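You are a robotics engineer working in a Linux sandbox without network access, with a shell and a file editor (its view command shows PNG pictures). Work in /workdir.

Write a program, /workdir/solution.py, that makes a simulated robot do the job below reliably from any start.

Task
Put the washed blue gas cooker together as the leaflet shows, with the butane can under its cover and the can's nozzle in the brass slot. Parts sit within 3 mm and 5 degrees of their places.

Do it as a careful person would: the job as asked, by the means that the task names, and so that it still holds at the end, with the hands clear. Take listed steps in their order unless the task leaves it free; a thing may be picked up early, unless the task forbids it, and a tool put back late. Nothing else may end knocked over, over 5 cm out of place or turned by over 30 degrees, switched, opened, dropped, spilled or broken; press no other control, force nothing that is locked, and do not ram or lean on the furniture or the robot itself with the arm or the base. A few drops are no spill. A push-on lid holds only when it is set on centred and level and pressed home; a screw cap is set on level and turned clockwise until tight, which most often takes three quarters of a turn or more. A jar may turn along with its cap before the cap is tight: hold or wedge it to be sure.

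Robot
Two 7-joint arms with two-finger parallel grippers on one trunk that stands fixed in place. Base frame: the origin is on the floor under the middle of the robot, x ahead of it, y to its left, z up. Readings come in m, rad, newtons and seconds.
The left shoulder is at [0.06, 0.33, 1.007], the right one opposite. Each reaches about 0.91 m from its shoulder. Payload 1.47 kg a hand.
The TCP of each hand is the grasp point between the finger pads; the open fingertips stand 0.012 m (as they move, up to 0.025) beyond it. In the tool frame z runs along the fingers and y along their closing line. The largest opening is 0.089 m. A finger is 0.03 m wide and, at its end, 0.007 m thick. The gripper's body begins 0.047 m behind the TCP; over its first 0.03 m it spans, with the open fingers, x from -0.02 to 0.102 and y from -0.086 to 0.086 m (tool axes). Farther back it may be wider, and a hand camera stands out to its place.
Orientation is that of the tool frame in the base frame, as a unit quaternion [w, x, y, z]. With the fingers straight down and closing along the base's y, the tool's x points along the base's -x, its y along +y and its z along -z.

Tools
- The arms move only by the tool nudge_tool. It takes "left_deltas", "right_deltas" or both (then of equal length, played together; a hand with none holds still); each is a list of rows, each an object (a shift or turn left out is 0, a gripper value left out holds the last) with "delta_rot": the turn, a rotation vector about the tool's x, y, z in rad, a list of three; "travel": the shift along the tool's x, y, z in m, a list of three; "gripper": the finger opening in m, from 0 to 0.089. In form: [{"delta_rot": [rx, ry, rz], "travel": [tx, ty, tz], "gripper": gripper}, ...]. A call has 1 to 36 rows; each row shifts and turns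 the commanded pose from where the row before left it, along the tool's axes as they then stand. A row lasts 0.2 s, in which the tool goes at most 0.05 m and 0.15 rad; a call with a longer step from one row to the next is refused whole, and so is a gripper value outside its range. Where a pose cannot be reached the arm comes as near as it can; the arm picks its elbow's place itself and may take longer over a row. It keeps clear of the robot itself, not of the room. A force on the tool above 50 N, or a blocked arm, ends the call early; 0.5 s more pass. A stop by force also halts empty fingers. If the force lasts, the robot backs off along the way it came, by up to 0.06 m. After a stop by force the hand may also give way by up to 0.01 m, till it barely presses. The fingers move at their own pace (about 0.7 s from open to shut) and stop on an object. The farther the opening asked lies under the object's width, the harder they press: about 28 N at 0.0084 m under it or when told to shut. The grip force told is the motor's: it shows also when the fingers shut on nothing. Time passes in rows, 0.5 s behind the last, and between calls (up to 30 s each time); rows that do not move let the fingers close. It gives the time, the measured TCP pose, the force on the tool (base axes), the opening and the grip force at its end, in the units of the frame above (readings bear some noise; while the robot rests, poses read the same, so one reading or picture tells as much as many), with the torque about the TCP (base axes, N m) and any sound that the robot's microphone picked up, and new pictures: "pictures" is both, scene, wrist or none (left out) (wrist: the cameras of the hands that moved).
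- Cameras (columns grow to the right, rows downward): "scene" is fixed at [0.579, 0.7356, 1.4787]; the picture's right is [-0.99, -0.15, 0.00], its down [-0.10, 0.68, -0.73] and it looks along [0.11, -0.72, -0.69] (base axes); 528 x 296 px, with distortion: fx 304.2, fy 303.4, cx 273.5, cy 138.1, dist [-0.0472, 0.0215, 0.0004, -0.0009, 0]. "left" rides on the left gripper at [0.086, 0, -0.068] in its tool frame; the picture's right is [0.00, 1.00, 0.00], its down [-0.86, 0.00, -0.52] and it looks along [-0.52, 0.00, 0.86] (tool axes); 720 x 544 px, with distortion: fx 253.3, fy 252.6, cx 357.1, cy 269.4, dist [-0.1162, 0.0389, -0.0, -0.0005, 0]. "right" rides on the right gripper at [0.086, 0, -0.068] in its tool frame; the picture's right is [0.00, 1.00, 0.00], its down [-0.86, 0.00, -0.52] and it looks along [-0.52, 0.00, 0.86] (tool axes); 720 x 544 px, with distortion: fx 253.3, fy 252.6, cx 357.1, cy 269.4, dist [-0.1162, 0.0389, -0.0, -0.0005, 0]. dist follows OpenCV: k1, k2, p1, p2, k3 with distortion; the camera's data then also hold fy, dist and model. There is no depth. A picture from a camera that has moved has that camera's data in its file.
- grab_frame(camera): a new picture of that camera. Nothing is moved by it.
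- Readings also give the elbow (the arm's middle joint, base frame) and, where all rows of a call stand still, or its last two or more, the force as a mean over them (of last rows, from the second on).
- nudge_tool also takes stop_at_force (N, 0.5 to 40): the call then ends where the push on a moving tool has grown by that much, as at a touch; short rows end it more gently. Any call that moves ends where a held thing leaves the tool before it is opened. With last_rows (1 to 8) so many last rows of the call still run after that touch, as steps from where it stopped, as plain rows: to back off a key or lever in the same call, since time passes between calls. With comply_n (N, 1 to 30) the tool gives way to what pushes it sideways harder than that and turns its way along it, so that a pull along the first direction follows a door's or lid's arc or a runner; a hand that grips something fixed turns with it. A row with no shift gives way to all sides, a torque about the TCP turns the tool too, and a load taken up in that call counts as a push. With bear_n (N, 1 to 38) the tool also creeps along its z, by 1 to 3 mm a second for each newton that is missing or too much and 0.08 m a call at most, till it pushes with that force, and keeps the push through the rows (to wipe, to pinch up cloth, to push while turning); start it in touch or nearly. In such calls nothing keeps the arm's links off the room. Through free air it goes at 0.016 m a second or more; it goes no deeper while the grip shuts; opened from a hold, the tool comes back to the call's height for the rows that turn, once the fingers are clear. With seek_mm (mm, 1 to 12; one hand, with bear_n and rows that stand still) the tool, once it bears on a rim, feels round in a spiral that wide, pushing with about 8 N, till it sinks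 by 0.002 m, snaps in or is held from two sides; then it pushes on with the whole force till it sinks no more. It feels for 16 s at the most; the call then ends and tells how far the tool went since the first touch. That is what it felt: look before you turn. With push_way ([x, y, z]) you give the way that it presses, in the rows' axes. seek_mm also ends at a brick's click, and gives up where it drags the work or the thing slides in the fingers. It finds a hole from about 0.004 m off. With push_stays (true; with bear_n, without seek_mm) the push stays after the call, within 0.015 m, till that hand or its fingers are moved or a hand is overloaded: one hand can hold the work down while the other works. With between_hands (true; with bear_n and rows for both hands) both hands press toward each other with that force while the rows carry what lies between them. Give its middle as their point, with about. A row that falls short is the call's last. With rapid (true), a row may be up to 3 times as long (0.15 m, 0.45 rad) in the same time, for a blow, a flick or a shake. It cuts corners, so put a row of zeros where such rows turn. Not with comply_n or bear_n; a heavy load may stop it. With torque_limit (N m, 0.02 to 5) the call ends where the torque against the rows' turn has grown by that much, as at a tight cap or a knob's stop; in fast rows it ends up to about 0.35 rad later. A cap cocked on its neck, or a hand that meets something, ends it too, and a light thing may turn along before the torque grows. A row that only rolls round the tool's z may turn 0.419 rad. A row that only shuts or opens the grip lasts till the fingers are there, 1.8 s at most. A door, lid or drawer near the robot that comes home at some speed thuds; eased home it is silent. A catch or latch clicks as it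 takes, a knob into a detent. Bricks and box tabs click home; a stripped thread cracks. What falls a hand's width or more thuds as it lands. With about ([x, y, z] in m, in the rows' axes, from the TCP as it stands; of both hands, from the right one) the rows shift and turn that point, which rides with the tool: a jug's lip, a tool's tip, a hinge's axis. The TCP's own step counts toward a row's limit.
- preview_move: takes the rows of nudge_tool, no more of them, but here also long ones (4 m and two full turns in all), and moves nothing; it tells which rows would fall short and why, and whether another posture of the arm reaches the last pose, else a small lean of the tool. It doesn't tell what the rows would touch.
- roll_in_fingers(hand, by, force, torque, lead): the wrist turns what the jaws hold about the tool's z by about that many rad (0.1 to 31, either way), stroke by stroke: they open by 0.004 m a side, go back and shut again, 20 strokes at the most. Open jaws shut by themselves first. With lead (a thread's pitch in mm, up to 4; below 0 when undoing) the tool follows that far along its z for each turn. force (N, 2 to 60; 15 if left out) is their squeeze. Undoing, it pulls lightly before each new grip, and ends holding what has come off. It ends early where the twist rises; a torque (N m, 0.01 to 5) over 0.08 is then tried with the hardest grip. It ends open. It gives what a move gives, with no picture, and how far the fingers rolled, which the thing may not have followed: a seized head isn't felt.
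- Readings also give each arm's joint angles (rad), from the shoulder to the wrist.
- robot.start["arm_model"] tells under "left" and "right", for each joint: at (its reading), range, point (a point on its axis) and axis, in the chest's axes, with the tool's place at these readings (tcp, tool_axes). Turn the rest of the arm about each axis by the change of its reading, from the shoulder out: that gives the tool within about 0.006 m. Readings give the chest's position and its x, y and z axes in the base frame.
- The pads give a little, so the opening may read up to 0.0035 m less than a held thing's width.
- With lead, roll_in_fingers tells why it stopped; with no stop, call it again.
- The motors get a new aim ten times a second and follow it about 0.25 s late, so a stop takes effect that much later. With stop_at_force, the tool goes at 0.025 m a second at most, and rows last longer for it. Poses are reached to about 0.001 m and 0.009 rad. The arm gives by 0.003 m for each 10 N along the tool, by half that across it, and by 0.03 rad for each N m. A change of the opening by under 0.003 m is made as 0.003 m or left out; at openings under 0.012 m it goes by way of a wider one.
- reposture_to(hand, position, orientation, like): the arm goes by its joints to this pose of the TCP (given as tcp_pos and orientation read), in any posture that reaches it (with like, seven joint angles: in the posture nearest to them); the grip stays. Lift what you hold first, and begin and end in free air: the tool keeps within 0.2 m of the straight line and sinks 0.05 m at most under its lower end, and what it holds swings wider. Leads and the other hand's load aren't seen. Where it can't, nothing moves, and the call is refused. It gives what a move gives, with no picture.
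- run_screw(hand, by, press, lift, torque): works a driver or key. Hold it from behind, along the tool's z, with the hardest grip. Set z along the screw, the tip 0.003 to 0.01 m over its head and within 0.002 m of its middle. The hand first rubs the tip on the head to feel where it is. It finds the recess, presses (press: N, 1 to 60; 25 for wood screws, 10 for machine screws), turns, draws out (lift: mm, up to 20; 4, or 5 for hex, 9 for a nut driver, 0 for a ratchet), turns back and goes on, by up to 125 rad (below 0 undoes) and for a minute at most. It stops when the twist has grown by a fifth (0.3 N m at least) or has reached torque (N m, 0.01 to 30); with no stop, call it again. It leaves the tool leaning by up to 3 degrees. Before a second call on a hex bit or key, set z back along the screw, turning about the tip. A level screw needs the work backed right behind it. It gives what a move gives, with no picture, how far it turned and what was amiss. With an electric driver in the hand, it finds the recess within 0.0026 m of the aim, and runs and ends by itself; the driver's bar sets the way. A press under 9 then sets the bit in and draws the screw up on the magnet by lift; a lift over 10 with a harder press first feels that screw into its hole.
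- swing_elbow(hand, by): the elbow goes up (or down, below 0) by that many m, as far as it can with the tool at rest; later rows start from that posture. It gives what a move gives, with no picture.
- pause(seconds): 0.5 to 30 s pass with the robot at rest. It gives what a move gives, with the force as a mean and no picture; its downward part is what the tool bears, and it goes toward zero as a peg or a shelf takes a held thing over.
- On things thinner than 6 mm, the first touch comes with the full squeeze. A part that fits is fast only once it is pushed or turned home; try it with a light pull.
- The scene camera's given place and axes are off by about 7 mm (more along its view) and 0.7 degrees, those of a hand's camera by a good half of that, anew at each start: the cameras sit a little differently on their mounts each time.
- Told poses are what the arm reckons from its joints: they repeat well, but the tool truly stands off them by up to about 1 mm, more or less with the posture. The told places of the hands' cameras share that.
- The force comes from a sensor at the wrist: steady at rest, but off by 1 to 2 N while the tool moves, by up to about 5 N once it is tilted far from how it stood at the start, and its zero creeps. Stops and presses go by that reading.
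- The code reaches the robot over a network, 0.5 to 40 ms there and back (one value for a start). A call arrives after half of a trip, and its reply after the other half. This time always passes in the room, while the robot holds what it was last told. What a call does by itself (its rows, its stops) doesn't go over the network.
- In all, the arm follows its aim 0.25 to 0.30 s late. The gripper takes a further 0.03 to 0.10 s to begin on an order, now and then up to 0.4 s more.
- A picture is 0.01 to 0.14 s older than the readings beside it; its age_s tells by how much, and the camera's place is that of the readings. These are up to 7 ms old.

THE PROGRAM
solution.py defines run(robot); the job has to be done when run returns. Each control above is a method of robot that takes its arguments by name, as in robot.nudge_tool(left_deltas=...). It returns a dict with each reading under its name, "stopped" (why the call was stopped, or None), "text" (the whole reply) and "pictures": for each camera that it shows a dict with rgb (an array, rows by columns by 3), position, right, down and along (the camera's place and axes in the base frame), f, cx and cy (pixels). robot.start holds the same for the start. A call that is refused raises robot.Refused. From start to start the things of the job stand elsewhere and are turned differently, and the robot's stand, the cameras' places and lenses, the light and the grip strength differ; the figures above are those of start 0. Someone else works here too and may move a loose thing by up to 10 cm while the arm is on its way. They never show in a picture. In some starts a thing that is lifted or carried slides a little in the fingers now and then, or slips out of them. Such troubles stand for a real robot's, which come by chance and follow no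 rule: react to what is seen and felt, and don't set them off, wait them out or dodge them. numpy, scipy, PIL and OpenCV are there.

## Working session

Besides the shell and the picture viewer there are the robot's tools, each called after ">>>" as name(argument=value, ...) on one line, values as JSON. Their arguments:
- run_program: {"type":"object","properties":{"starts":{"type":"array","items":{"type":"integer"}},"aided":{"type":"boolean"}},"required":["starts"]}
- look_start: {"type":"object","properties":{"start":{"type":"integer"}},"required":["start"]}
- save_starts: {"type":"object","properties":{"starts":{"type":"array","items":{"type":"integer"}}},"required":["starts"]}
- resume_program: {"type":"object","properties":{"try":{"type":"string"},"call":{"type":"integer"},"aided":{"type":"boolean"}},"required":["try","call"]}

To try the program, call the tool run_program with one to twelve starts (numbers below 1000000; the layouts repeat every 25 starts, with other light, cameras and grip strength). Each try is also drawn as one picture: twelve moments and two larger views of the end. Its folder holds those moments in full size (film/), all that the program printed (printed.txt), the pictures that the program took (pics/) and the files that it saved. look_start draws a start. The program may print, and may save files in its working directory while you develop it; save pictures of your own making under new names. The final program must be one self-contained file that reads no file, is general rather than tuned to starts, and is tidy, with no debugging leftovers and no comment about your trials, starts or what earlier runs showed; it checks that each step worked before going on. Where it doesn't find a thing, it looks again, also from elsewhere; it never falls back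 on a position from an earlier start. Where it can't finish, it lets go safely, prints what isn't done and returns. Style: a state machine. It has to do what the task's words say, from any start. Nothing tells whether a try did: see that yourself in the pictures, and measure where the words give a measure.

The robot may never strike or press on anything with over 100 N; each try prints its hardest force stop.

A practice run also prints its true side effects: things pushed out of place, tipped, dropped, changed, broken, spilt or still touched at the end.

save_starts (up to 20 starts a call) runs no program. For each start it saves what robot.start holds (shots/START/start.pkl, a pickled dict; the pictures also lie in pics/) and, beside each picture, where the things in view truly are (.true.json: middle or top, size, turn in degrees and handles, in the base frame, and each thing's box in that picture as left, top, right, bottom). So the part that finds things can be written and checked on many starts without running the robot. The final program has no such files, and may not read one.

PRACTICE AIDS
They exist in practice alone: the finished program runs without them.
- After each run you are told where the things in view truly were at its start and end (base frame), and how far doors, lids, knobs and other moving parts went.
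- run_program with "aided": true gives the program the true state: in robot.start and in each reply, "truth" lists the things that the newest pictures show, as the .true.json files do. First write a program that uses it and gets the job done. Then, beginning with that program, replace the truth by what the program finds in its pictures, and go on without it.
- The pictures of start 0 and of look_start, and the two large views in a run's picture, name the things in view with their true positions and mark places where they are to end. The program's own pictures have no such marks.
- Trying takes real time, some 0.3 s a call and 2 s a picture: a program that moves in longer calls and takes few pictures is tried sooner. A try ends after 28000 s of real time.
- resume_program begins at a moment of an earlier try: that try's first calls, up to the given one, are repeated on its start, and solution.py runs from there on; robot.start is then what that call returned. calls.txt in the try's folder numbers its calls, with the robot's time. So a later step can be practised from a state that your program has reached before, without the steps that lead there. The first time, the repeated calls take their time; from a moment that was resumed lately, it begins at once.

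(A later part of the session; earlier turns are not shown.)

```bash
cd /workdir; cat src/f_find.py
```

```text
# ---------------------------------------------------------------------------------------- finding things

WORKTOP = 0.752
CELL = 4 * MM
FLOOR_PLAN = np.stack(np.meshgrid(np.arange(0.24, 1.1, CELL), np.arange(-0.8, 0.8, CELL), indexing="ij"), -1)
ON_THE_FLAT = (0.02, 0.02, 1e-5, 1e-5, 1e-5, 0.3)
SNUG = (2 * MM, 2 * MM, 2 * MM, 2 * DEG, 2 * DEG, 2 * DEG)
STANDING = (0.6 * MM, 0.6 * MM, 0.2 * MM, 0.06 * DEG, 0.06 * DEG, 0.25 * DEG)


def lattice(*spans, step):
    """All shifts up to the spans along x, y and z."""
    return np.array(list(itertools.product(*(np.arange(-int(s / step), int(s / step) + 1) * step for s in spans))))


def plan_view(views, maps, heights, masks=None):
    """The mean of a map of each view over the floor plan at given heights, and how many views show each cell."""
    points = np.dstack([FLOOR_PLAN, np.broadcast_to(heights, FLOOR_PLAN.shape[:2])])
    total, count = 0, 0
    for k, (view, image) in enumerate(zip(views, maps)):
        local = apply(inverse(view.camera), points).astype(np.float32)
        pixels = view.pixels(local)
        weight = view.shows(pixels) * ramp(local[..., 2], 0.03, 0.05) * (view.read(masks[k], pixels) if masks else 1)
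        total, count = total + view.read(image, pixels) * weight, count + weight
    return (total / np.maximum(count, 0.5)).astype(np.float32), count


def disc_mean(image, radius):
    n = int(radius / CELL) + 1
    kernel = (np.hypot(*np.mgrid[-n:n + 1, -n:n + 1]) * CELL <= radius).astype(np.float32)
    return cv2.filter2D(image, -1, kernel / kernel.sum())


def peaks(score, count, apart):
    score, found = score.copy(), []
    while len(found) < count and score.max() > 0:
        found.append(FLOOR_PLAN.reshape(-1, 2)[score.argmax()])
        score[np.linalg.norm(FLOOR_PLAN - found[-1], axis=2) < apart] = 0
    return found


def roundness(view):
    """How strongly edges of all directions meet near each pixel."""
    size = np.linalg.norm(view.grain(1), axis=2)
    return cv2.GaussianBlur(size, (0, 0), 9) - np.linalg.norm(view.grain(9), axis=2)


def lowest(thing, T):
    return apply(T, thing.shape.skin)[:, 2].min()


def tilt(T):
    return angle_between(T[:3, 2], Z)


def attitudes(thing, toppled):
    """The rotations in which a thing may lie: as it is put out, or also after a fall."""
    if thing.round:
        tilts = (15, 30, 45, 60) if thing.shape.reach < 0.05 else ()
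        tilts += (90, 120, 150) if toppled else ()
        leaning = [rot(Z * a * DEG) @ rot(Y * t * DEG) for t in tilts for a in range(0, 360, 30 if t != 90 else 12)]
        return [np.eye(3), *leaning] + [rot(X * math.pi)] * toppled
    sides = [np.eye(3)] + [rot(axis * a * DEG) for axis, a in ((X, 90), (Y, 90), (X, 180)) if toppled]
    return [rot(Z * a) @ R for k, R in enumerate(sides)
            for a in np.arange(0, 2 * math.pi if k else thing.period, 7.5 * DEG)]


def upright_axes(thing, T):
    """A round thing's pose, turned about its own axis so that its x axis climbs most steeply."""
    if not thing.round or abs(T[2, 2]) > math.cos(DEG):
        return T
    up = T[2, :3]
    return T @ turn_z(math.atan2(up[1], up[0]))


def nearest_views(views, point, count):
    """The views that show a point, nearest first."""
    showing = [view for view in views if apply(inverse(view.camera), point)[2] > 0.03
               and view.shows(view.project(point[None, None]))[0, 0] > 0.5]
    return sorted(showing, key=lambda view: np.linalg.norm(view.camera[:3, 3] - point))[:count]


def best_starts(shape, guesses, shifts, views, blur, count, rough=False):
    """The guessed poses, each at its best shift, that lie best on the edges in the views."""
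    rated = []
    for T in guesses:
        match, weight = sum(view.evidence(shape, T, shifts, blur, rough) for view in views)
        score = match / np.sqrt(weight + 20)
        rated.append((score.max(), shifted(T, shifts[score.argmax()])))
    return sorted(rated, key=lambda item: -item[0])[:count]


def align_lens(lens, views):
    """Finds the fingers in a camera's pictures, which tells roughly where the camera sits."""
    for span, step, blur in ((12 * MM, 2 * MM, 3), (2 * MM, 0.5 * MM, 1.5)):
        shifts = lattice(span, span, span, step=step)
        match = sum(view.evidence(view.hand, view.tool, shifts @ view.tool[:3, :3].T, blur)[0] for view in views)
        lens.mount = shifted(lens.mount, -shifts[match.argmax()])


def calibrate(world, views):
    """Refines the cameras' mounts and the poses of all known things together.  What lies flat stays on the board."""
    lenses, things = list({view.lens: None for view in views}), list(world.poses)
    slots = {item: slice(6 * k, 6 * k + 6) for k, item in enumerate(lenses + things)}
    rows = np.eye(6 * len(slots))
    prior = np.diag(np.tile(1 / np.square([5 * MM] * 3 + [0.1] * 3), len(slots)))
    for thing in things:
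        ties = rows[slots[thing]][2:5] - np.outer(X, rows[slots[BOARD]][2])
        ties = ties if tilt(world.poses[thing]) < 0.05 * DEG else ties[:thing is not BODY]
        prior += ties.T @ ties * 1e13
    for span in (5, 3, 2, 2):
        A, b = prior.copy(), np.zeros(len(prior))
        for lens in lenses:
            firmness = 1 / np.square([6 * MM] * 3 + [0.5 * DEG] * 3)
            A[slots[lens], slots[lens]] += np.diag(firmness)
            b[slots[lens]] += firmness * offset_from(inverse(NOMINAL_MOUNT) @ lens.mount, np.eye(4))
        for view, thing in itertools.product(views, [None] + [t for t in things if t is not BOARD]):
            shape, T = (view.hand, view.tool) if thing is None else (thing.shape, world.poses[thing])
            trace = Trace(view, shape, T, [] if thing is None else world.others(thing))
            if len(trace.points) > 10:
                trace.search(T, span)
                weight, miss, by_shape, by_camera = trace.equations(T, max(0.5 * span, 0.8))
                J = by_camera @ rows[slots[view.lens]] + (0 if thing is None else by_shape @ rows[slots[thing]])
                A += J.T @ (J * weight[:, None])
                b += J.T @ (weight * miss)
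        step = -np.linalg.solve(A, b)
        for lens in lenses:
            lens.mount = lens.mount @ nudged(np.eye(4), step[slots[lens]])
        for thing in things:
            world.poses[thing] = nudged(world.poses[thing], step[slots[thing]])


def find_board(views):
    """The board's pose, x pointing away from the robot, or None."""
    yellow, count = plan_view(views, [view.classes[YELLOW] for view in views], WORKTOP)
    inner = cv2.blur(yellow, (int(0.32 / CELL), int(0.88 / CELL))[::-1])
    centre = FLOOR_PLAN.reshape(-1, 2)[inner.argmax()]
    guesses = [pose([*centre, WORKTOP], rot(Z * a * DEG)) for a in np.arange(-12, 12.1, 1.5)]
    starts = [best_starts(BOARD.shape, guesses, lattice(0.02, 0.12, 0, step=6 * MM) + X * x, views, 3, 1)[0]
              for x in (-0.04, 0, 0.04)]
    best = max((fit_pose(BOARD.shape, T, views, slack=ON_THE_FLAT) for _, T in starts), key=lambda fit: fit.score)
    return best.pose if best.score > 0.25 and inner.max() > 0.15 else None


def uncovered(view, things):
    """One where none of the given shapes at their poses can show."""
    mask = np.ones(view.size[::-1], np.float32)
    for shape, T in things:
        local = apply(inverse(view.camera) @ T, shape.skin)
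        if local[:, 2].min() > 0.02:
            hull = cv2.convexHull(view.pixels(local).astype(np.int32))
            cv2.polylines(cv2.fillConvexPoly(mask, hull, 0), [hull], True, 0, 9)
    return mask


def spots_for(thing, world, views, on_cooker):
    """Places on the floor plan, on the cooker or off it, where the views show something like the thing."""
    radius, height = thing.blob_radius, world.ground(FLOOR_PLAN) + thing.blob_at[2]
    masks = [uncovered(view, world.others(SUPPORT, *[BODY] * on_cooker)) for view in views]
    colour, count = plan_view(views, [view.classes[thing.colour] for view in views], height, masks)
    free = world.on_table(FLOOR_PLAN) & (world.on_cooker(FLOOR_PLAN) == on_cooker) & (count > 0.5)
    if thing.colour == BLACK:
        free &= cv2.dilate(cv2.morphologyEx(colour, cv2.MORPH_OPEN, np.ones((20, 20))), np.ones((3, 3))) < 0.85
    known = free.astype(np.float32)
    inner, wider = (disc_mean(colour * known, r) / np.maximum(disc_mean(known, r), 0.6) for r in (radius, 1.4 * radius))
    spots = peaks((inner - 0.9 * wider - 0.01) * known, 2 if on_cooker else 3, 1.3 * radius)
    if thing.colour in (SILVER, BLACK):
        busy = plan_view(views, [roundness(view) for view in views], height, masks)[0]
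        busy = peaks(disc_mean(busy * known, 0.8 * radius) * known, 2 if on_cooker else 6, 1.5 * radius)
        spots += [spot for spot in busy if all(np.linalg.norm(spot - other) > 0.3 * radius for other in spots)]
    return spots


def settle_fit(thing, world, T, views):
    """Fits the thing as it may rest: at any tilt, and lying flat if it seems to.  None if it cannot rest there."""
    shape, others = world.shape(thing), world.others(thing)
    free = fit_pose(shape, T, views, others, slack=(0.02, 0.02, 0.004, 0.15, 0.15, 0.3))
    T, middle, fits = free.pose, apply(free.pose, thing.shape.middle), []
    if thing is BODY:
        if world.squarely_on_board(T, 3 * MM):
            flat = pose([*T[:2, 3], world.table + BOARD_THICKNESS], rot(Z * heading(T)))
            return fit_pose(shape, flat, views, others, (4, 2, 2), ON_THE_FLAT)
        return free if abs(T[2, 3] - world.table - BOARD_THICKNESS) < 9 * MM and tilt(T) < 6 * DEG else None
    if abs(T[2, 2]) > math.cos(8 * DEG):
        R = rot(swing(T[:3, 2], Z * np.sign(T[2, 2]))) @ T[:3, :3]
        for R in (R, R @ rot(X * math.pi))[:1 + (thing in (RING, CAP))]:
            flat = pose([*middle[:2], 0], R)
            flat = shifted(flat, Z * (world.ground(middle[:2]) - lowest(thing, flat)))
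            if abs(apply(flat, shape.middle)[2] - middle[2]) < 10 * MM:
                fits.append(fit_pose(shape, flat, views, others, (5, 3, 2, 2), ON_THE_FLAT))
    landed = world.landed(thing, T, unit(sum(unit(view.camera[:3, 3] - middle) for view in views)))
    if landed is not None:
        fits.append(fit_pose(shape, landed, views, others, (4, 2, 2), (0.02, 0.02, 0.3 * MM, 0.02, 0.02, 0.1)))
        fits[-1].merit -= 0.04
    for fit in fits:
        fit.pose = upright_axes(thing, fit.pose)
        fit.merit *= world.steadiness(thing, fit.pose)
    return max(fits, key=lambda fit: fit.merit, default=None)


def resting_poses(thing, world, spot, toppled):
    """The poses in which the thing could lie at a spot of the floor plan, the plain upright ones first."""
    ground, poses = float(world.ground(spot)), []
    at_edge = world.over(BOARD, BOARD.shape.solids[0], spot, 0.04) > world.over(BOARD, BOARD.shape.solids[0], spot, -0.04)
    for R in attitudes(thing, toppled):
        T = pose([*(spot - (R @ thing.blob_at)[:2]), 0], R)
        levels = (world.table + BOARD_THICKNESS, world.table) if at_edge and thing is not BODY else (ground,)
        poses += [shifted(T, Z * (level - lowest(thing, T))) for level in levels]
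    return poses


def find(thing, world, views, toppled=False):
    """Searches the views for a thing; a body seen before has not turned far.  Returns the best fit, or None."""
    shape = world.shape(thing)
    span, step = (48 * MM, 6 * MM) if shape.reach > 0.09 else (16 * MM, 4 * MM)
    leads, rest = [], world.without(thing)
    known = world.poses.get(BODY) if thing is BODY else None
    spots = spots_for(thing, rest, views, False) + spots_for(thing, rest, views, True)
    if known is not None:
        spots += list(apply(known, thing.blob_at)[:2] + lattice(0.08, 0.08, 0, step=0.08)[:, :2])
    for spot in spots:
        near = nearest_views(views, np.r_[spot, rest.ground(spot) + thing.blob_at[2]], 4) or views[-1:] * (known is not None)
        if near:
            blur = round(float(np.clip(0.6 * step * near[0].scale(np.r_[spot, world.table]), 1.5, 5)))
            guesses = [T for T in resting_poses(thing, rest, spot, toppled) if known is None or gap(T, known)[1] < 50 * DEG]
            rise = 2 * step if rest.on_cooker(spot, 0.02) else 0
            shifts = lattice(span, span, rise, step=step) + Z * rise
            starts = best_starts(shape, guesses, shifts, near[:3], blur, 12, rough=True)
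            plain = best_starts(shape, guesses[:1], shifts, near[:3], blur, 1, rough=True)
            leads.append((starts[0][0], near, blur, [T for _, T in plain + starts]))
    fits = []
    for _, near, blur, starts in sorted(leads, key=lambda lead: -lead[0])[:4]:
        close = lattice(step, step, step / 2, step=step / 2)
        starts = starts[:1] + [T for _, T in best_starts(shape, starts[1:], close, near, max(blur - 1, 1), 3)]
        fits += [fit for fit in (settle_fit(thing, world, T, near) for T in starts) if fit and fit.sure]
        if any(fit.merit > 0.6 for fit in fits):
            break
    return max(fits, key=lambda fit: fit.merit, default=None)


def refind(thing, world, views):
    """The thing's fit close to where it was last seen or, unless that is convincing, where it fits clearly better."""
    T, shape = world.poses[thing], world.shape(thing)
    if thing is BODY:
        stance = world.stance
        T = pose([*T[:2, 3], stance[2, 3]], rot(Z * (heading(T) - heading(stance))) @ stance[:3, :3])
        fits = [fit_pose(shape, T, views, world.others(BODY), (5, 3, 2, 2), STANDING)]
    else:
        near = best_starts(shape, [T], lattice(10 * MM, 10 * MM, 0, step=2 * MM), views, 2, 1)[0][1]
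        fits = [settle_fit(thing, world, start, views) for start in (T, near)]
    here = max((fit for fit in fits if fit and fit.sure), key=lambda fit: fit.merit, default=None)
    if here and here.merit > 0.55:
        return here
    there = find(thing, world, views, toppled=tilt(T) > 65 * DEG)
    return there if there and (not here or there.merit > here.merit + 0.1) else here


def fit_held(part, held, world, view):
    """The fit of a part between the fingers, where it may have slid along the pads or turned about their line."""
    axes, T, others = view.tool[:3, :3], view.tool @ held, world.others(part)
    slack = (5 * MM, 0.2 * MM, 5 * MM, 1 * DEG, 5 * DEG, 1 * DEG)
    fit = fit_pose(part.shape, T, [view], others, slack=slack, axes=axes)
    if fit.merit < 0.65:
        guesses = [view.tool @ pose(rotation=rot(Y * a * DEG)) @ held for a in range(-45, 46, 5)]
        shifts = lattice(35 * MM, 0, 35 * MM, step=2.5 * MM) @ axes.T
        for _, start in best_starts(part.shape, guesses, shifts, [view], 2, 4):
            other = fit_pose(part.shape, start, [view], others, slack=slack, axes=axes)
            fit = other if other.merit > fit.merit + 0.03 else fit
    return fit
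```

```bash
cd /workdir; cat src/g_plan.py src/h_arm.py
```

```text
# ---------------------------------------------------------------------------------------------- planning

STANDOFF = 70 * MM
OVERLOOK, HOVER = 40 * MM, 10 * MM
CLEARANCE = 18 * MM
Obstacle = collections.namedtuple("Obstacle", "shape pose margin worry")
Transfer = collections.namedtuple("Transfer", "cost part hand grip pick spot hand_over", defaults=(None, False))


class World:
    """Where the things are, and which parts sit on the cooker."""

    def __init__(self):
        self.poses, self.seated = {}, []
        self.cooker = BODY.shape    # the body and the seated parts as one shape
        self.stance = None          # how high and how level the body stands

    def seat(self, part):
        return self.poses[BODY] @ part.seat

    def shape(self, thing):
        return self.cooker if thing is BODY else thing.shape

    def set_seated(self, parts):
        back = inverse(self.poses[BODY])
        self.seated = list(parts)
        self.cooker = Shape(BODY.shape.solids + [Placed(solid, back @ self.poses[part])
                                                 for part in self.seated for solid in part.shape.solids])

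    def with_part(self, part, T, seated=False):
        """A copy of the world in which the part lies elsewhere.  The body takes along what sits on it."""
        other = copy.copy(self)
        riders = {rider: T @ inverse(self.poses[BODY]) @ self.poses[rider] for rider in self.seated if part is BODY}
        other.poses, other.seated = {**self.poses, **riders, part: T}, self.seated + [part] * seated
        return other

    def without(self, thing):
        """A copy of the world that lacks the thing and, with the body, all that sits on it."""
        other, gone = copy.copy(self), (thing, *self.seated) if thing is BODY else (thing,)
        other.poses = {t: T for t, T in self.poses.items() if t not in gone}
        other.seated = [t for t in self.seated if t not in gone]
        return other

    @property
    def table(self):
        return self.poses[BOARD][2, 3] - BOARD_THICKNESS

    def over(self, thing, solid, spots, margin=0.0):
        """Which spots of the floor plan lie within the outline of a level box of the thing."""
        T = self.poses[thing] @ solid.frame
        return (np.abs((spots - T[:2, 3]) @ T[:2, :2]) < solid.half[:2] + margin).all(-1)

    def on_table(self, spots):
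        """Which spots lie on the board or on the table close round it, but not at the leaflet."""
        x, y = np.moveaxis((spots - self.poses[BOARD][:2, 3]) @ self.poses[BOARD][:2, :2], -1, 0)
        return (x > -0.23) & (x < np.where(np.abs(y) < 0.33, 0.18, 0.28)) & (np.abs(y) < 0.58)

    def ground(self, spots):
        """The height of what a thing would lie on at each spot: the table, the board, or the cooker's bay or deck."""
        height = self.table + BOARD_THICKNESS * self.over(BOARD, BOARD.shape.solids[0], spots)
        for solid, top in zip(BODY.shape.solids[1::-1] if BODY in self.poses else (), (BAY_FLOOR, DECK)):
            height = np.where(self.over(BODY, solid, spots), self.poses[BODY][2, 3] + top * MM, height)
        return height

    def on_cooker(self, spots, margin=0.0):
        return BODY in self.poses and self.over(BODY, BODY.shape.solids[1], spots, margin)

    def squarely_on_board(self, body, margin):
        return self.over(BOARD, BOARD.shape.solids[0], apply(body, FEET)[:, :2], -margin).all()

    def landed(self, thing, T, sight):
        """The pose slid along the line of sight till the thing just touches something; None if that is far."""
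        ways = moved([T] * 33, np.outer(np.linspace(-16, 16, 33) * MM, sight))
        space = room(self.obstacles(thing)[1:], carried(ways, part_balls(thing, np.eye(4)))).min(1)
        touching = np.flatnonzero((space[:-1] < 0) & (space[1:] >= 0))
        return ways[touching[np.abs(touching - 16).argmin()]] if len(touching) else None

    def steadiness(self, thing, T):
        """One if the thing would stay in this pose, less if it would tip over, nought if it is sunk in or afloat."""
        points = apply(T, thing.shape.skin)
        space = room(self.obstacles(thing)[1:], np.c_[points, np.zeros(len(points))][:, None]).min(1)
        if abs(space.min()) > 4 * MM:
            return 0.0
        feet = cv2.convexHull((points[space < space.min() + 4 * MM, :2] / MM).astype(np.float32))
        middle = apply(T, thing.shape.middle)[:2] / MM
        return 1.0 if cv2.pointPolygonTest(feet, tuple(middle), True) > -5 else 0.65

    def others(self, *things):
        """The shapes and poses that may hide the given things."""
        things += tuple(self.seated) if BODY in things else ()
        return [(t.shape, T) for t, T in self.poses.items() if t not in things and t is not BOARD]

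    def obstacles(self, *without, give=0.0):
        """All that the hand has to keep off, the leaflet first.  It may brush the cooker and its parts by give."""
        board = self.poses[BOARD]
        found = [Obstacle(LEAFLET, board, 5 * MM, 2), Obstacle(BOARD.shape, board, MM, 0), Obstacle(TABLE, board, MM, 0)]
        for thing, T in self.poses.items():
            if thing is not BOARD and thing not in without:
                fixed = thing is BODY or thing in self.seated
                found.append(Obstacle(thing.shape, T, 0.2 * MM - give if fixed else 2.5 * MM, 0.5 if fixed else 2))
        return found


def room(obstacles, spheres, far=0.03):
    """For each set of balls (sets by balls by x, y, z, radius), the room left to each obstacle."""
    points, radii = spheres[..., :3].reshape(-1, 3), spheres[..., 3].ravel()
    least = np.full((len(spheres), len(obstacles)), far)
    for k, (shape, T, _, _) in enumerate(obstacles):
        local = apply(inverse(T), points)
        near = np.flatnonzero((np.abs(local - shape.middle) - (shape.high - shape.low) / 2).max(1) < far + radii)
        if len(near):
            np.minimum.at(least[:, k], near // spheres.shape[1], shape.distance(local[near]) - radii[near])
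    return least


def carried(poses, spheres):
    """The balls as they stand at each of the poses."""
    points = np.einsum("nij,pj->npi", poses[:, :3, :3], spheres[:, :3]) + poses[:, None, :3, 3]
    return np.concatenate([points, np.broadcast_to(spheres[:, 3:], (*points.shape[:2], 1))], 2)


def part_balls(part, held):
    """Points all over a held part, in the tool's frame."""
    points = apply(held, part.shape.skin[::2])
    return np.c_[points, np.zeros(len(points))]


def crowding(obstacles, spheres):
    """A cost for each set of balls: infinite where they touch something, nought where they have room."""
    spare = room(obstacles, spheres) - [o.margin for o in obstacles]
    cost = (np.clip(1 - spare / (10 * MM), 0, 1) ** 2 * [o.worry for o in obstacles]).sum(1)
    return np.where((spare < 0).any(1), np.inf, cost)


def moved(poses, shifts):
    poses = np.array(poses)
    poses[:, :3, 3] += shifts
    return poses


class Planner:
    """Chooses hands, grips and paths that are in reach and keep the hand off everything."""

    def __init__(self, chains):
        self.chains = chains

    def effort(self, hand, tools, obstacles):
        """The strain of each tool pose; infinite where it is out of reach or the forearm would hit something."""
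        chain = self.chains[hand]
        cost = np.full(len(tools), np.inf)
        near = np.flatnonzero(np.linalg.norm(tools[:, :3, 3] - 0.2 * tools[:, :3, 2] - chain.shoulder, axis=1) < 0.76)
        if len(near):
            q, cost[near] = chain.postures(tools[near])
            joints = chain.forward(q)[3]
            forearm = joints[:, 3, None] + (joints[:, 5] - joints[:, 3])[:, None] * np.linspace(0, 1, 5)[:, None]
            cost[near] += crowding(obstacles, np.concatenate([forearm, np.full((len(q), 5, 1), 0.07)], 2))
        return cost

    def strokes(self, hand, tools, shifts, openings, obstacles):
        """The cost of each straight stroke from a tool pose by its shift.  The fingers go from the first of their
        two openings to the second before the stroke."""
        cost = np.zeros(len(tools))
        for end in (0, 1):
            live = np.flatnonzero(np.isfinite(cost))
            cost[live] += self.effort(hand, moved(tools[live], shifts[live] * end), obstacles) / 2
        worst = np.zeros(len(tools))
        for pair in {tuple(row) for row in openings}:
            for opening, share in ((pair[0], 0), (pair[1], 0), (pair[1], 0.25), (pair[1], 0.6), (pair[1], 1)):
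                live = np.flatnonzero(np.isfinite(cost + worst) & (openings == pair).all(1))
                if len(live):
                    spheres = carried(moved(tools[live], shifts[live] * share), hand_balls(opening))
                    worst[live] = np.maximum(worst[live], crowding(obstacles, spheres))
        return cost + worst

    def picks(self, world, hand, part, grips):
        """Tool poses and costs, grips by turns, for taking the part where it lies."""
        T = world.poses[part]
        tools = np.array([T @ part.turns @ grip.tool for grip in grips])
        openings = np.repeat([(grip.width, grip.wide) for grip in grips], len(part.turns), 0)
        flat = tools.reshape(-1, 4, 4)
        cost = self.strokes(hand, flat, -STANDOFF * flat[:, :3, 2], openings, world.obstacles(part))
        live = np.flatnonzero(np.isfinite(cost))
        cost[live] += self.effort(hand, moved(flat[live], 0.04 * Z), world.obstacles(part)) / 4
        return tools, cost.reshape(len(grips), -1)

    def places(self, world, hand, part, grips, spot, held=None):
        """Tool poses and costs, grips by turns, for putting the part on the spot, or on its seat if that is None.
        held is the part's pose in the tool's frame, once that has been measured."""
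        goal = world.seat(part) if spot is None else spot
        tools = np.array([goal @ part.turns @ (grip.tool if held is None else inverse(held)) for grip in grips])
        openings = np.repeat([(grip.width, grip.loose) for grip in grips], len(part.turns), 0)
        flat = tools.reshape(-1, 4, 4)
        rise = np.tile(Z * (part.entry + OVERLOOK), (len(flat), 1))
        obstacles = world.obstacles(part, give=0 if held is None else 2 * MM)
        cost = self.strokes(hand, flat, rise, openings, obstacles) + 3 * flat[:, 2, 1] ** 2
        return tools, cost.reshape(len(grips), -1)

    def grasps(self, world, part, shunned=(), among=None):
        """All the hands and grips that can take the part where it lies, each at its best turn.
        Grasps like the shunned ones come at a higher cost."""
        found = []
        for hand in self.chains:
            grips = part.grips if among is None else among[hand]
            if grips:
                tools, cost = self.picks(world, hand, part, grips)
                for earlier in shunned:
                    cost += 1.5 * (np.abs(tools[..., :3, :3] - earlier[:3, :3]).max((2, 3)) < 0.5)
                found += [Transfer(row.min() + grip.cost, part, hand, grip, turns[row.argmin()])
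                          for grip, turns, row in zip(grips, tools, cost) if np.isfinite(row.min())]
        return found

    def transfer(self, world, grasps, spot=None):
        """The best of the grasps for taking their part to the spot, or to its seat; None if none will do."""
        found = []
        for hand in {grasp.hand for grasp in grasps}:
            mine = [grasp for grasp in grasps if grasp.hand == hand]
            costs = self.places(world, hand, mine[0].part, [grasp.grip for grasp in mine], spot)[1].min(1)
            found += [grasp._replace(cost=grasp.cost + cost, spot=spot)
                      for grasp, cost in zip(mine, costs) if np.isfinite(cost)]
        return min(found, key=lambda option: option.cost, default=None)

    def relay(self, world, part, grasps):
        """A transfer to a free spot of the board from which the part can then be taken to its seat, or None."""
        seating = {hand: [grip for grip, row in zip(part.grips, self.places(world, hand, part, part.grips, None)[1])
                          if np.isfinite(row.min())] for hand in self.chains}
        found = []
        for spot in free_spots(world, part)[:160]:
            there = world.with_part(part, spot)
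            second = self.transfer(there, self.grasps(there, part, among=seating))
            first = second and self.transfer(world, grasps, spot)
            if first:
                found.append(first._replace(cost=first.cost + second.cost))
                if len(found) > 4 or found[-1].cost < 3:
                    break
        return min(found, key=lambda option: option.cost, default=None)

    def meeting(self, world, task, held):
        """The tool pose in which the part can be offered to the other hand, and that hand's transfer; or None."""
        part, (taker,) = task.part, set(self.chains) - {task.hand}
        seating = np.minimum(self.places(world, taker, part, part.grips, None)[1].min(1), 3)
        giver = [Obstacle(whole_hand(task.grip.loose), np.eye(4), 4 * MM, 2)]
        takes = []
        for grip, cost in zip(part.grips, seating):
            tools = held @ part.turns @ grip.tool
            crowd = np.max([crowding(giver, carried(tools @ pose(-Z * back), hand_balls(opening)))
                            for back, opening in ((0, grip.width), (0, grip.wide), (0.03, grip.wide))], 0)
            takes += [(c + cost + grip.cost, grip, tool) for c, tool in zip(crowd, tools) if np.isfinite(c)]
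        takes = sorted(takes, key=lambda take: take[0])[:12]

        across = Y if task.hand == "right" else -Y
        offers = np.array([pose(apply(world.poses[BOARD], (-0.08, y, z)),
                                rot(Z * azimuth * DEG) @ rot(swing(-Z, across) * lean / 90) @ rot(Z * roll * DEG) @ FINGERS_DOWN)
                           for y in (-0.22, 0, 0.22) for z in (0.14, 0.22) for azimuth in (-30, 0, 30)
                           for lean in (60, 90) for roll in range(0, 360, 45)])
        obstacles = [o._replace(margin=CLEARANCE) for o in world.obstacles(part)]
        openings = np.tile((task.grip.width, task.grip.loose), (len(offers), 1))
        offering = self.strokes(task.hand, offers, -STANDOFF * offers[:, :3, 2], openings, obstacles)
        offering += crowding(obstacles, carried(offers, part_balls(part, held))) + 5 * offers[:, 2, 3]
        offering += world.on_cooker(offers[:, :2, 3], 0.03)
        best = np.argsort(offering)[:min(120, np.isfinite(offering).sum())]
        if not takes or not len(best):
            return None
        tools = np.array([offers[k] @ tool for k in best for _, _, tool in takes])
        openings = np.array([(grip.width, grip.wide) for _ in best for _, grip, _ in takes])
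        cost = self.strokes(taker, tools, -STANDOFF * tools[:, :3, 2], openings, obstacles)
        cost += np.add.outer(offering[best], [take[0] for take in takes]).ravel()
        k = cost.argmin()
        if not np.isfinite(cost[k]):
            return None
        return offers[best[k // len(takes)]], Transfer(cost[k], part, taker, takes[k % len(takes)][1], tools[k])

    def turn_over(self, world, part, shunned):
        """A grasp from which the other hand can take the part over, or None."""
        among = dict.fromkeys(self.chains, part.grips + part.back_grips)
        for grasp in sorted(self.grasps(world, part, shunned, among), key=lambda grasp: grasp.cost)[:6]:
            if self.meeting(world, grasp, inverse(grasp.grip.tool)):
                return grasp._replace(hand_over=True)
        return None

    def seat_cost(self, world, part):
        """How hard it is to put the part on its seat when its turn has come."""
        for earlier in PARTS[:PARTS.index(part)]:
            world = world.with_part(earlier, world.seat(earlier), earlier not in world.seated)
        return min(self.places(world, hand, part, part.grips, None)[1].min() for hand in self.chains)

    def drag(self, world, parts, limit):
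        """The shortest slide of the cooker over the board that brings the parts' seats within reach, or None."""
        body = world.poses[BODY]
        loose = [o for o in world.obstacles(BODY, *world.seated) if o.worry]
        outline = part_balls(BODY, np.eye(4))
        for shift in sorted(lattice(0.12, 0.12, 0, step=0.015), key=np.linalg.norm)[1:]:
            way = moved([body] * 5, shift * np.linspace(0.2, 1, 5)[:, None])
            if (shift[0] > 0 or not world.squarely_on_board(way[-1], 5 * MM)
                    or room(loose, carried(way, outline)).min() < 8 * MM):
                continue
            after = world.with_part(BODY, way[-1])
            if all(self.seat_cost(after, part) < limit for part in parts):
                options = []
                for hand in self.chains:
                    tools, cost = (a[:, 0] for a in self.picks(world, hand, BODY, BODY.grips))
                    cost += self.picks(after, hand, BODY, BODY.grips)[1][:, 0] + [grip.cost for grip in BODY.grips]
                    k = cost.argmin()
                    options.append(Transfer(cost[k], BODY, hand, BODY.grips[k], tools[k], way[-1]))
                best = min(options, key=lambda option: option.cost)
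                if np.isfinite(best.cost):
                    return best
        return None

    def routes(self, hand, joints, start, goal, spheres, obstacles, floor=0.0):
        """Ways that keep the balls clear, lowest first.  Each has three legs: up, across and down."""
        chain = self.chains[hand]
        end = chain.postures([goal])[0][0]
        count = int(max(gap(start, goal)[0] / 0.025, np.abs(end - joints).max() / 0.1)) + 2
        share = np.linspace(0, 1, count)[:, None]
        turns = chain.forward(joints + (end - joints) * share)[0]
        misfit = rotvec(start[:3, :3] @ turns[0].T) * (1 - share) + rotvec(goal[:3, :3] @ turns[-1].T) * share
        turns = rot(misfit) @ turns
        at_ends = np.minimum(room(obstacles, carried(np.array([start, goal]), spheres)), CLEARANCE) - 1.5 * MM
        for height in np.arange(max(floor, min(start[2, 3], goal[2, 3])), 1.25, 0.015):
            a, b = (np.r_[T[:2, 3], max(T[2, 3], height)] for T in (start, goal))
            for pull in (0, 0.03, 0.09):
                points = a + (b - a) * share
                points += unit((chain.shoulder - points) * [1, 1, 0]) * pull * (0.5 + np.sin(math.pi * share))
                across = [pose(point, R) for point, R in zip(points, turns)]
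                legs = line(start, across[0], 0.02), across, line(across[-1], goal, 0.02)
                if any((room(obstacles, carried(np.array(leg), spheres)) < need).any()
                       for leg, need in zip(legs, (at_ends[0], CLEARANCE, at_ends[1]))):
                    break
                if np.isfinite(self.effort(hand, np.array(across), obstacles)).all():
                    yield across[:1], across[1:], [goal]
                    break

    def viewpoints(self, world, hands, target, distance, count):
        """Hands and tool poses from which to look at a point from different sides."""
        tools = np.array([gaze(target, distance, azimuth * DEG, lean * DEG)
                          for azimuth in range(0, 360, 20) for lean in (0, 20, 40)])
        obstacles = [o._replace(margin=0.025) for o in world.obstacles()]
        costs = {hand: self.effort(hand, tools, obstacles) for hand in hands}
        hand = min(costs, key=lambda hand: np.sort(np.minimum(costs[hand], 20))[:8].sum())
        cost = costs[hand] + crowding(obstacles, carried(tools, hand_balls(WIDE_OPEN))) + (1 + tools[:, 2, 2]) * 3
        eyes, chosen = (tools @ NOMINAL_MOUNT)[:, :3, 3], []
        while len(chosen) < count and np.isfinite(cost.min()):
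            k = cost.argmin()
            chosen.append((hand, tools[k]))
            apart = np.linalg.norm(eyes - eyes[k], axis=1) / distance
            cost = np.where(apart < 0.2, np.inf, cost + 6 * np.maximum(0.7 - apart, 0))
        return chosen


def free_spots(world, part):
    """Poses on the board that leave room round the part, the roomy ones near the robot's middle first."""
    board, things = world.poses[BOARD], [o for o in world.obstacles(part) if o.worry]
    ways = [np.eye(4)] + [at(turn=90)] * (part is COVER) + [at(turn=a) @ LYING for a in range(0, 360, 45) if part is CAN]
    rated = []
    for way in ways:
        points = apply(way, part.shape.skin)
        low, high = points.min(0), points.max(0)
        way = shifted(way, -np.r_[(low + high)[:2] / 2, low[2]])
        shifts = lattice(*(BOARD.shape.high - (high - low) / 2 - 0.015)[:2], 0, step=0.04)
        spots = board @ moved([way] * len(shifts), shifts)
        space = room(things, carried(spots, part_balls(part, np.eye(4))), 0.06).min(1)
        middles = apply(board, shifts)
        free = (space > 15 * MM) & (world.ground(middles[:, :2]) < middles[:, 2] + MM)
        rated += zip((np.linalg.norm(middles[:, :2], axis=1) - 3 * space + 0.02 * tilt(way))[free], spots[free])
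    return [spot for _, spot in sorted(rated, key=lambda item: item[0])]


def gaze(target, distance, azimuth, lean):
    """The tool pose from which the camera has the target in the clear part of its picture."""
    R = rot(Z * azimuth) @ rot(Y * lean) @ FINGERS_DOWN
    return pose(target - R @ (NOMINAL_MOUNT[:3, 3] + unit([-0.27, 0, 1]) * distance), R)

# ------------------------------------------------------------------------------------------------ motion

FREE_STEP, LOADED_STEP, NEAR_STEP, TOUCH_STEP = 0.04, 0.025, 0.005, 0.0015


class Setback(Exception):
    """A step did not go as it should."""


class Slip(Setback):
    """The held part has left the hand."""


class Arm:
    """One arm.  Its moves are relative, so it keeps an estimate of the pose that the motors aim at."""

    def __init__(self, robot, hand):
        self.robot, self.hand, self.reply = robot, hand, robot.start
        self.aim, self.lens = self.pose, Lens()
        self.side = 1 if hand == "left" else -1
        self.parking = pose([0.33, self.side * 0.47, 1.1], rot(Z * (math.pi - self.side * 0.5)) @ FINGERS_DOWN)

    @property
    def pose(self):
        return told_pose(self.reply, self.hand)

    @property
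    def joints(self):
        return np.array(self.reply[self.hand + "_joint angles"])

    @property
    def opening(self):
        return float(np.clip(self.reply[self.hand + "_opening"], 0, WIDE_OPEN))

    @property
    def force(self):
        return np.array(self.reply.get(self.hand + "_mean force", self.reply[self.hand + "_force"]))

    def rows(self, path):
        steps = [inverse(a) @ b for a, b in zip([self.aim, *path], path)]
        return [{"travel": step[:3, 3].tolist(), "delta_rot": rotvec(step[:3, :3]).tolist()} for step in steps]

    def nudge(self, rows, goal, **options):
        """Plays rows that lead to the goal.  Returns why the arm did not get there, or None."""
        self.reply = self.robot.nudge_tool(**{self.hand + "_deltas": rows}, **options)
        distance, angle = gap(self.pose, goal)
        stopped = self.reply["stopped"] or ("the arm fell short" if distance > 12 * MM or angle > 4 * DEG else None)
        self.aim = self.pose if stopped or distance > 2.5 * MM else nudged(goal, 0.25 * offset_from(self.pose, goal))
        if stopped and "left the tool" in stopped:
            raise Slip("the part has left the hand")
        return stopped

    def rest(self, **options):
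        self.nudge([{"travel": [0.0, 0.0, 0.0]}] * 2, self.aim, **options)

    def can_follow(self, path):
        rows = self.rows(path[::-math.ceil(len(path) / 36)][::-1])
        return not self.robot.preview_move(**{self.hand + "_deltas": rows}).get(self.hand + " hand would fall short")

    def follow(self, corners, step, **options):
        """Moves along straight lines through the poses.  Returns why the arm stopped early, or None."""
        path = [T for a, b in zip([self.aim, *corners], corners) for T in line(a, b, step)]
        for k in range(0, len(path), 36):
            piece = path[k:k + 36]
            stopped = self.nudge(self.rows(piece), piece[-1], **options)
            if stopped:
                return stopped
        return None

    def move(self, goal, step, **options):
        stopped = self.follow([goal], step, **options)
        if stopped:
            raise Setback(stopped)

    def set_fingers(self, opening):
        self.nudge([{"gripper": float(opening)}], self.aim)
        self.rest()

    def reposture(self, goal, joints):
        """Goes by the joints; False where the robot finds no way."""
        x, y, z, w = Rotation.from_matrix(goal[:3, :3]).as_quat()
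        try:
            self.reply = self.robot.reposture_to(hand=self.hand, position=goal[:3, 3].tolist(),
                                                 orientation=[w, x, y, z], like=joints.tolist())
        except self.robot.Refused:
            return False
        self.aim = self.pose
        return not self.reply["stopped"] and gap(self.pose, goal)[0] < 12 * MM

    def look(self):
        self.rest(pictures="wrist")
        return View(self.reply["pictures"][self.hand], self.opening, self.lens)
```

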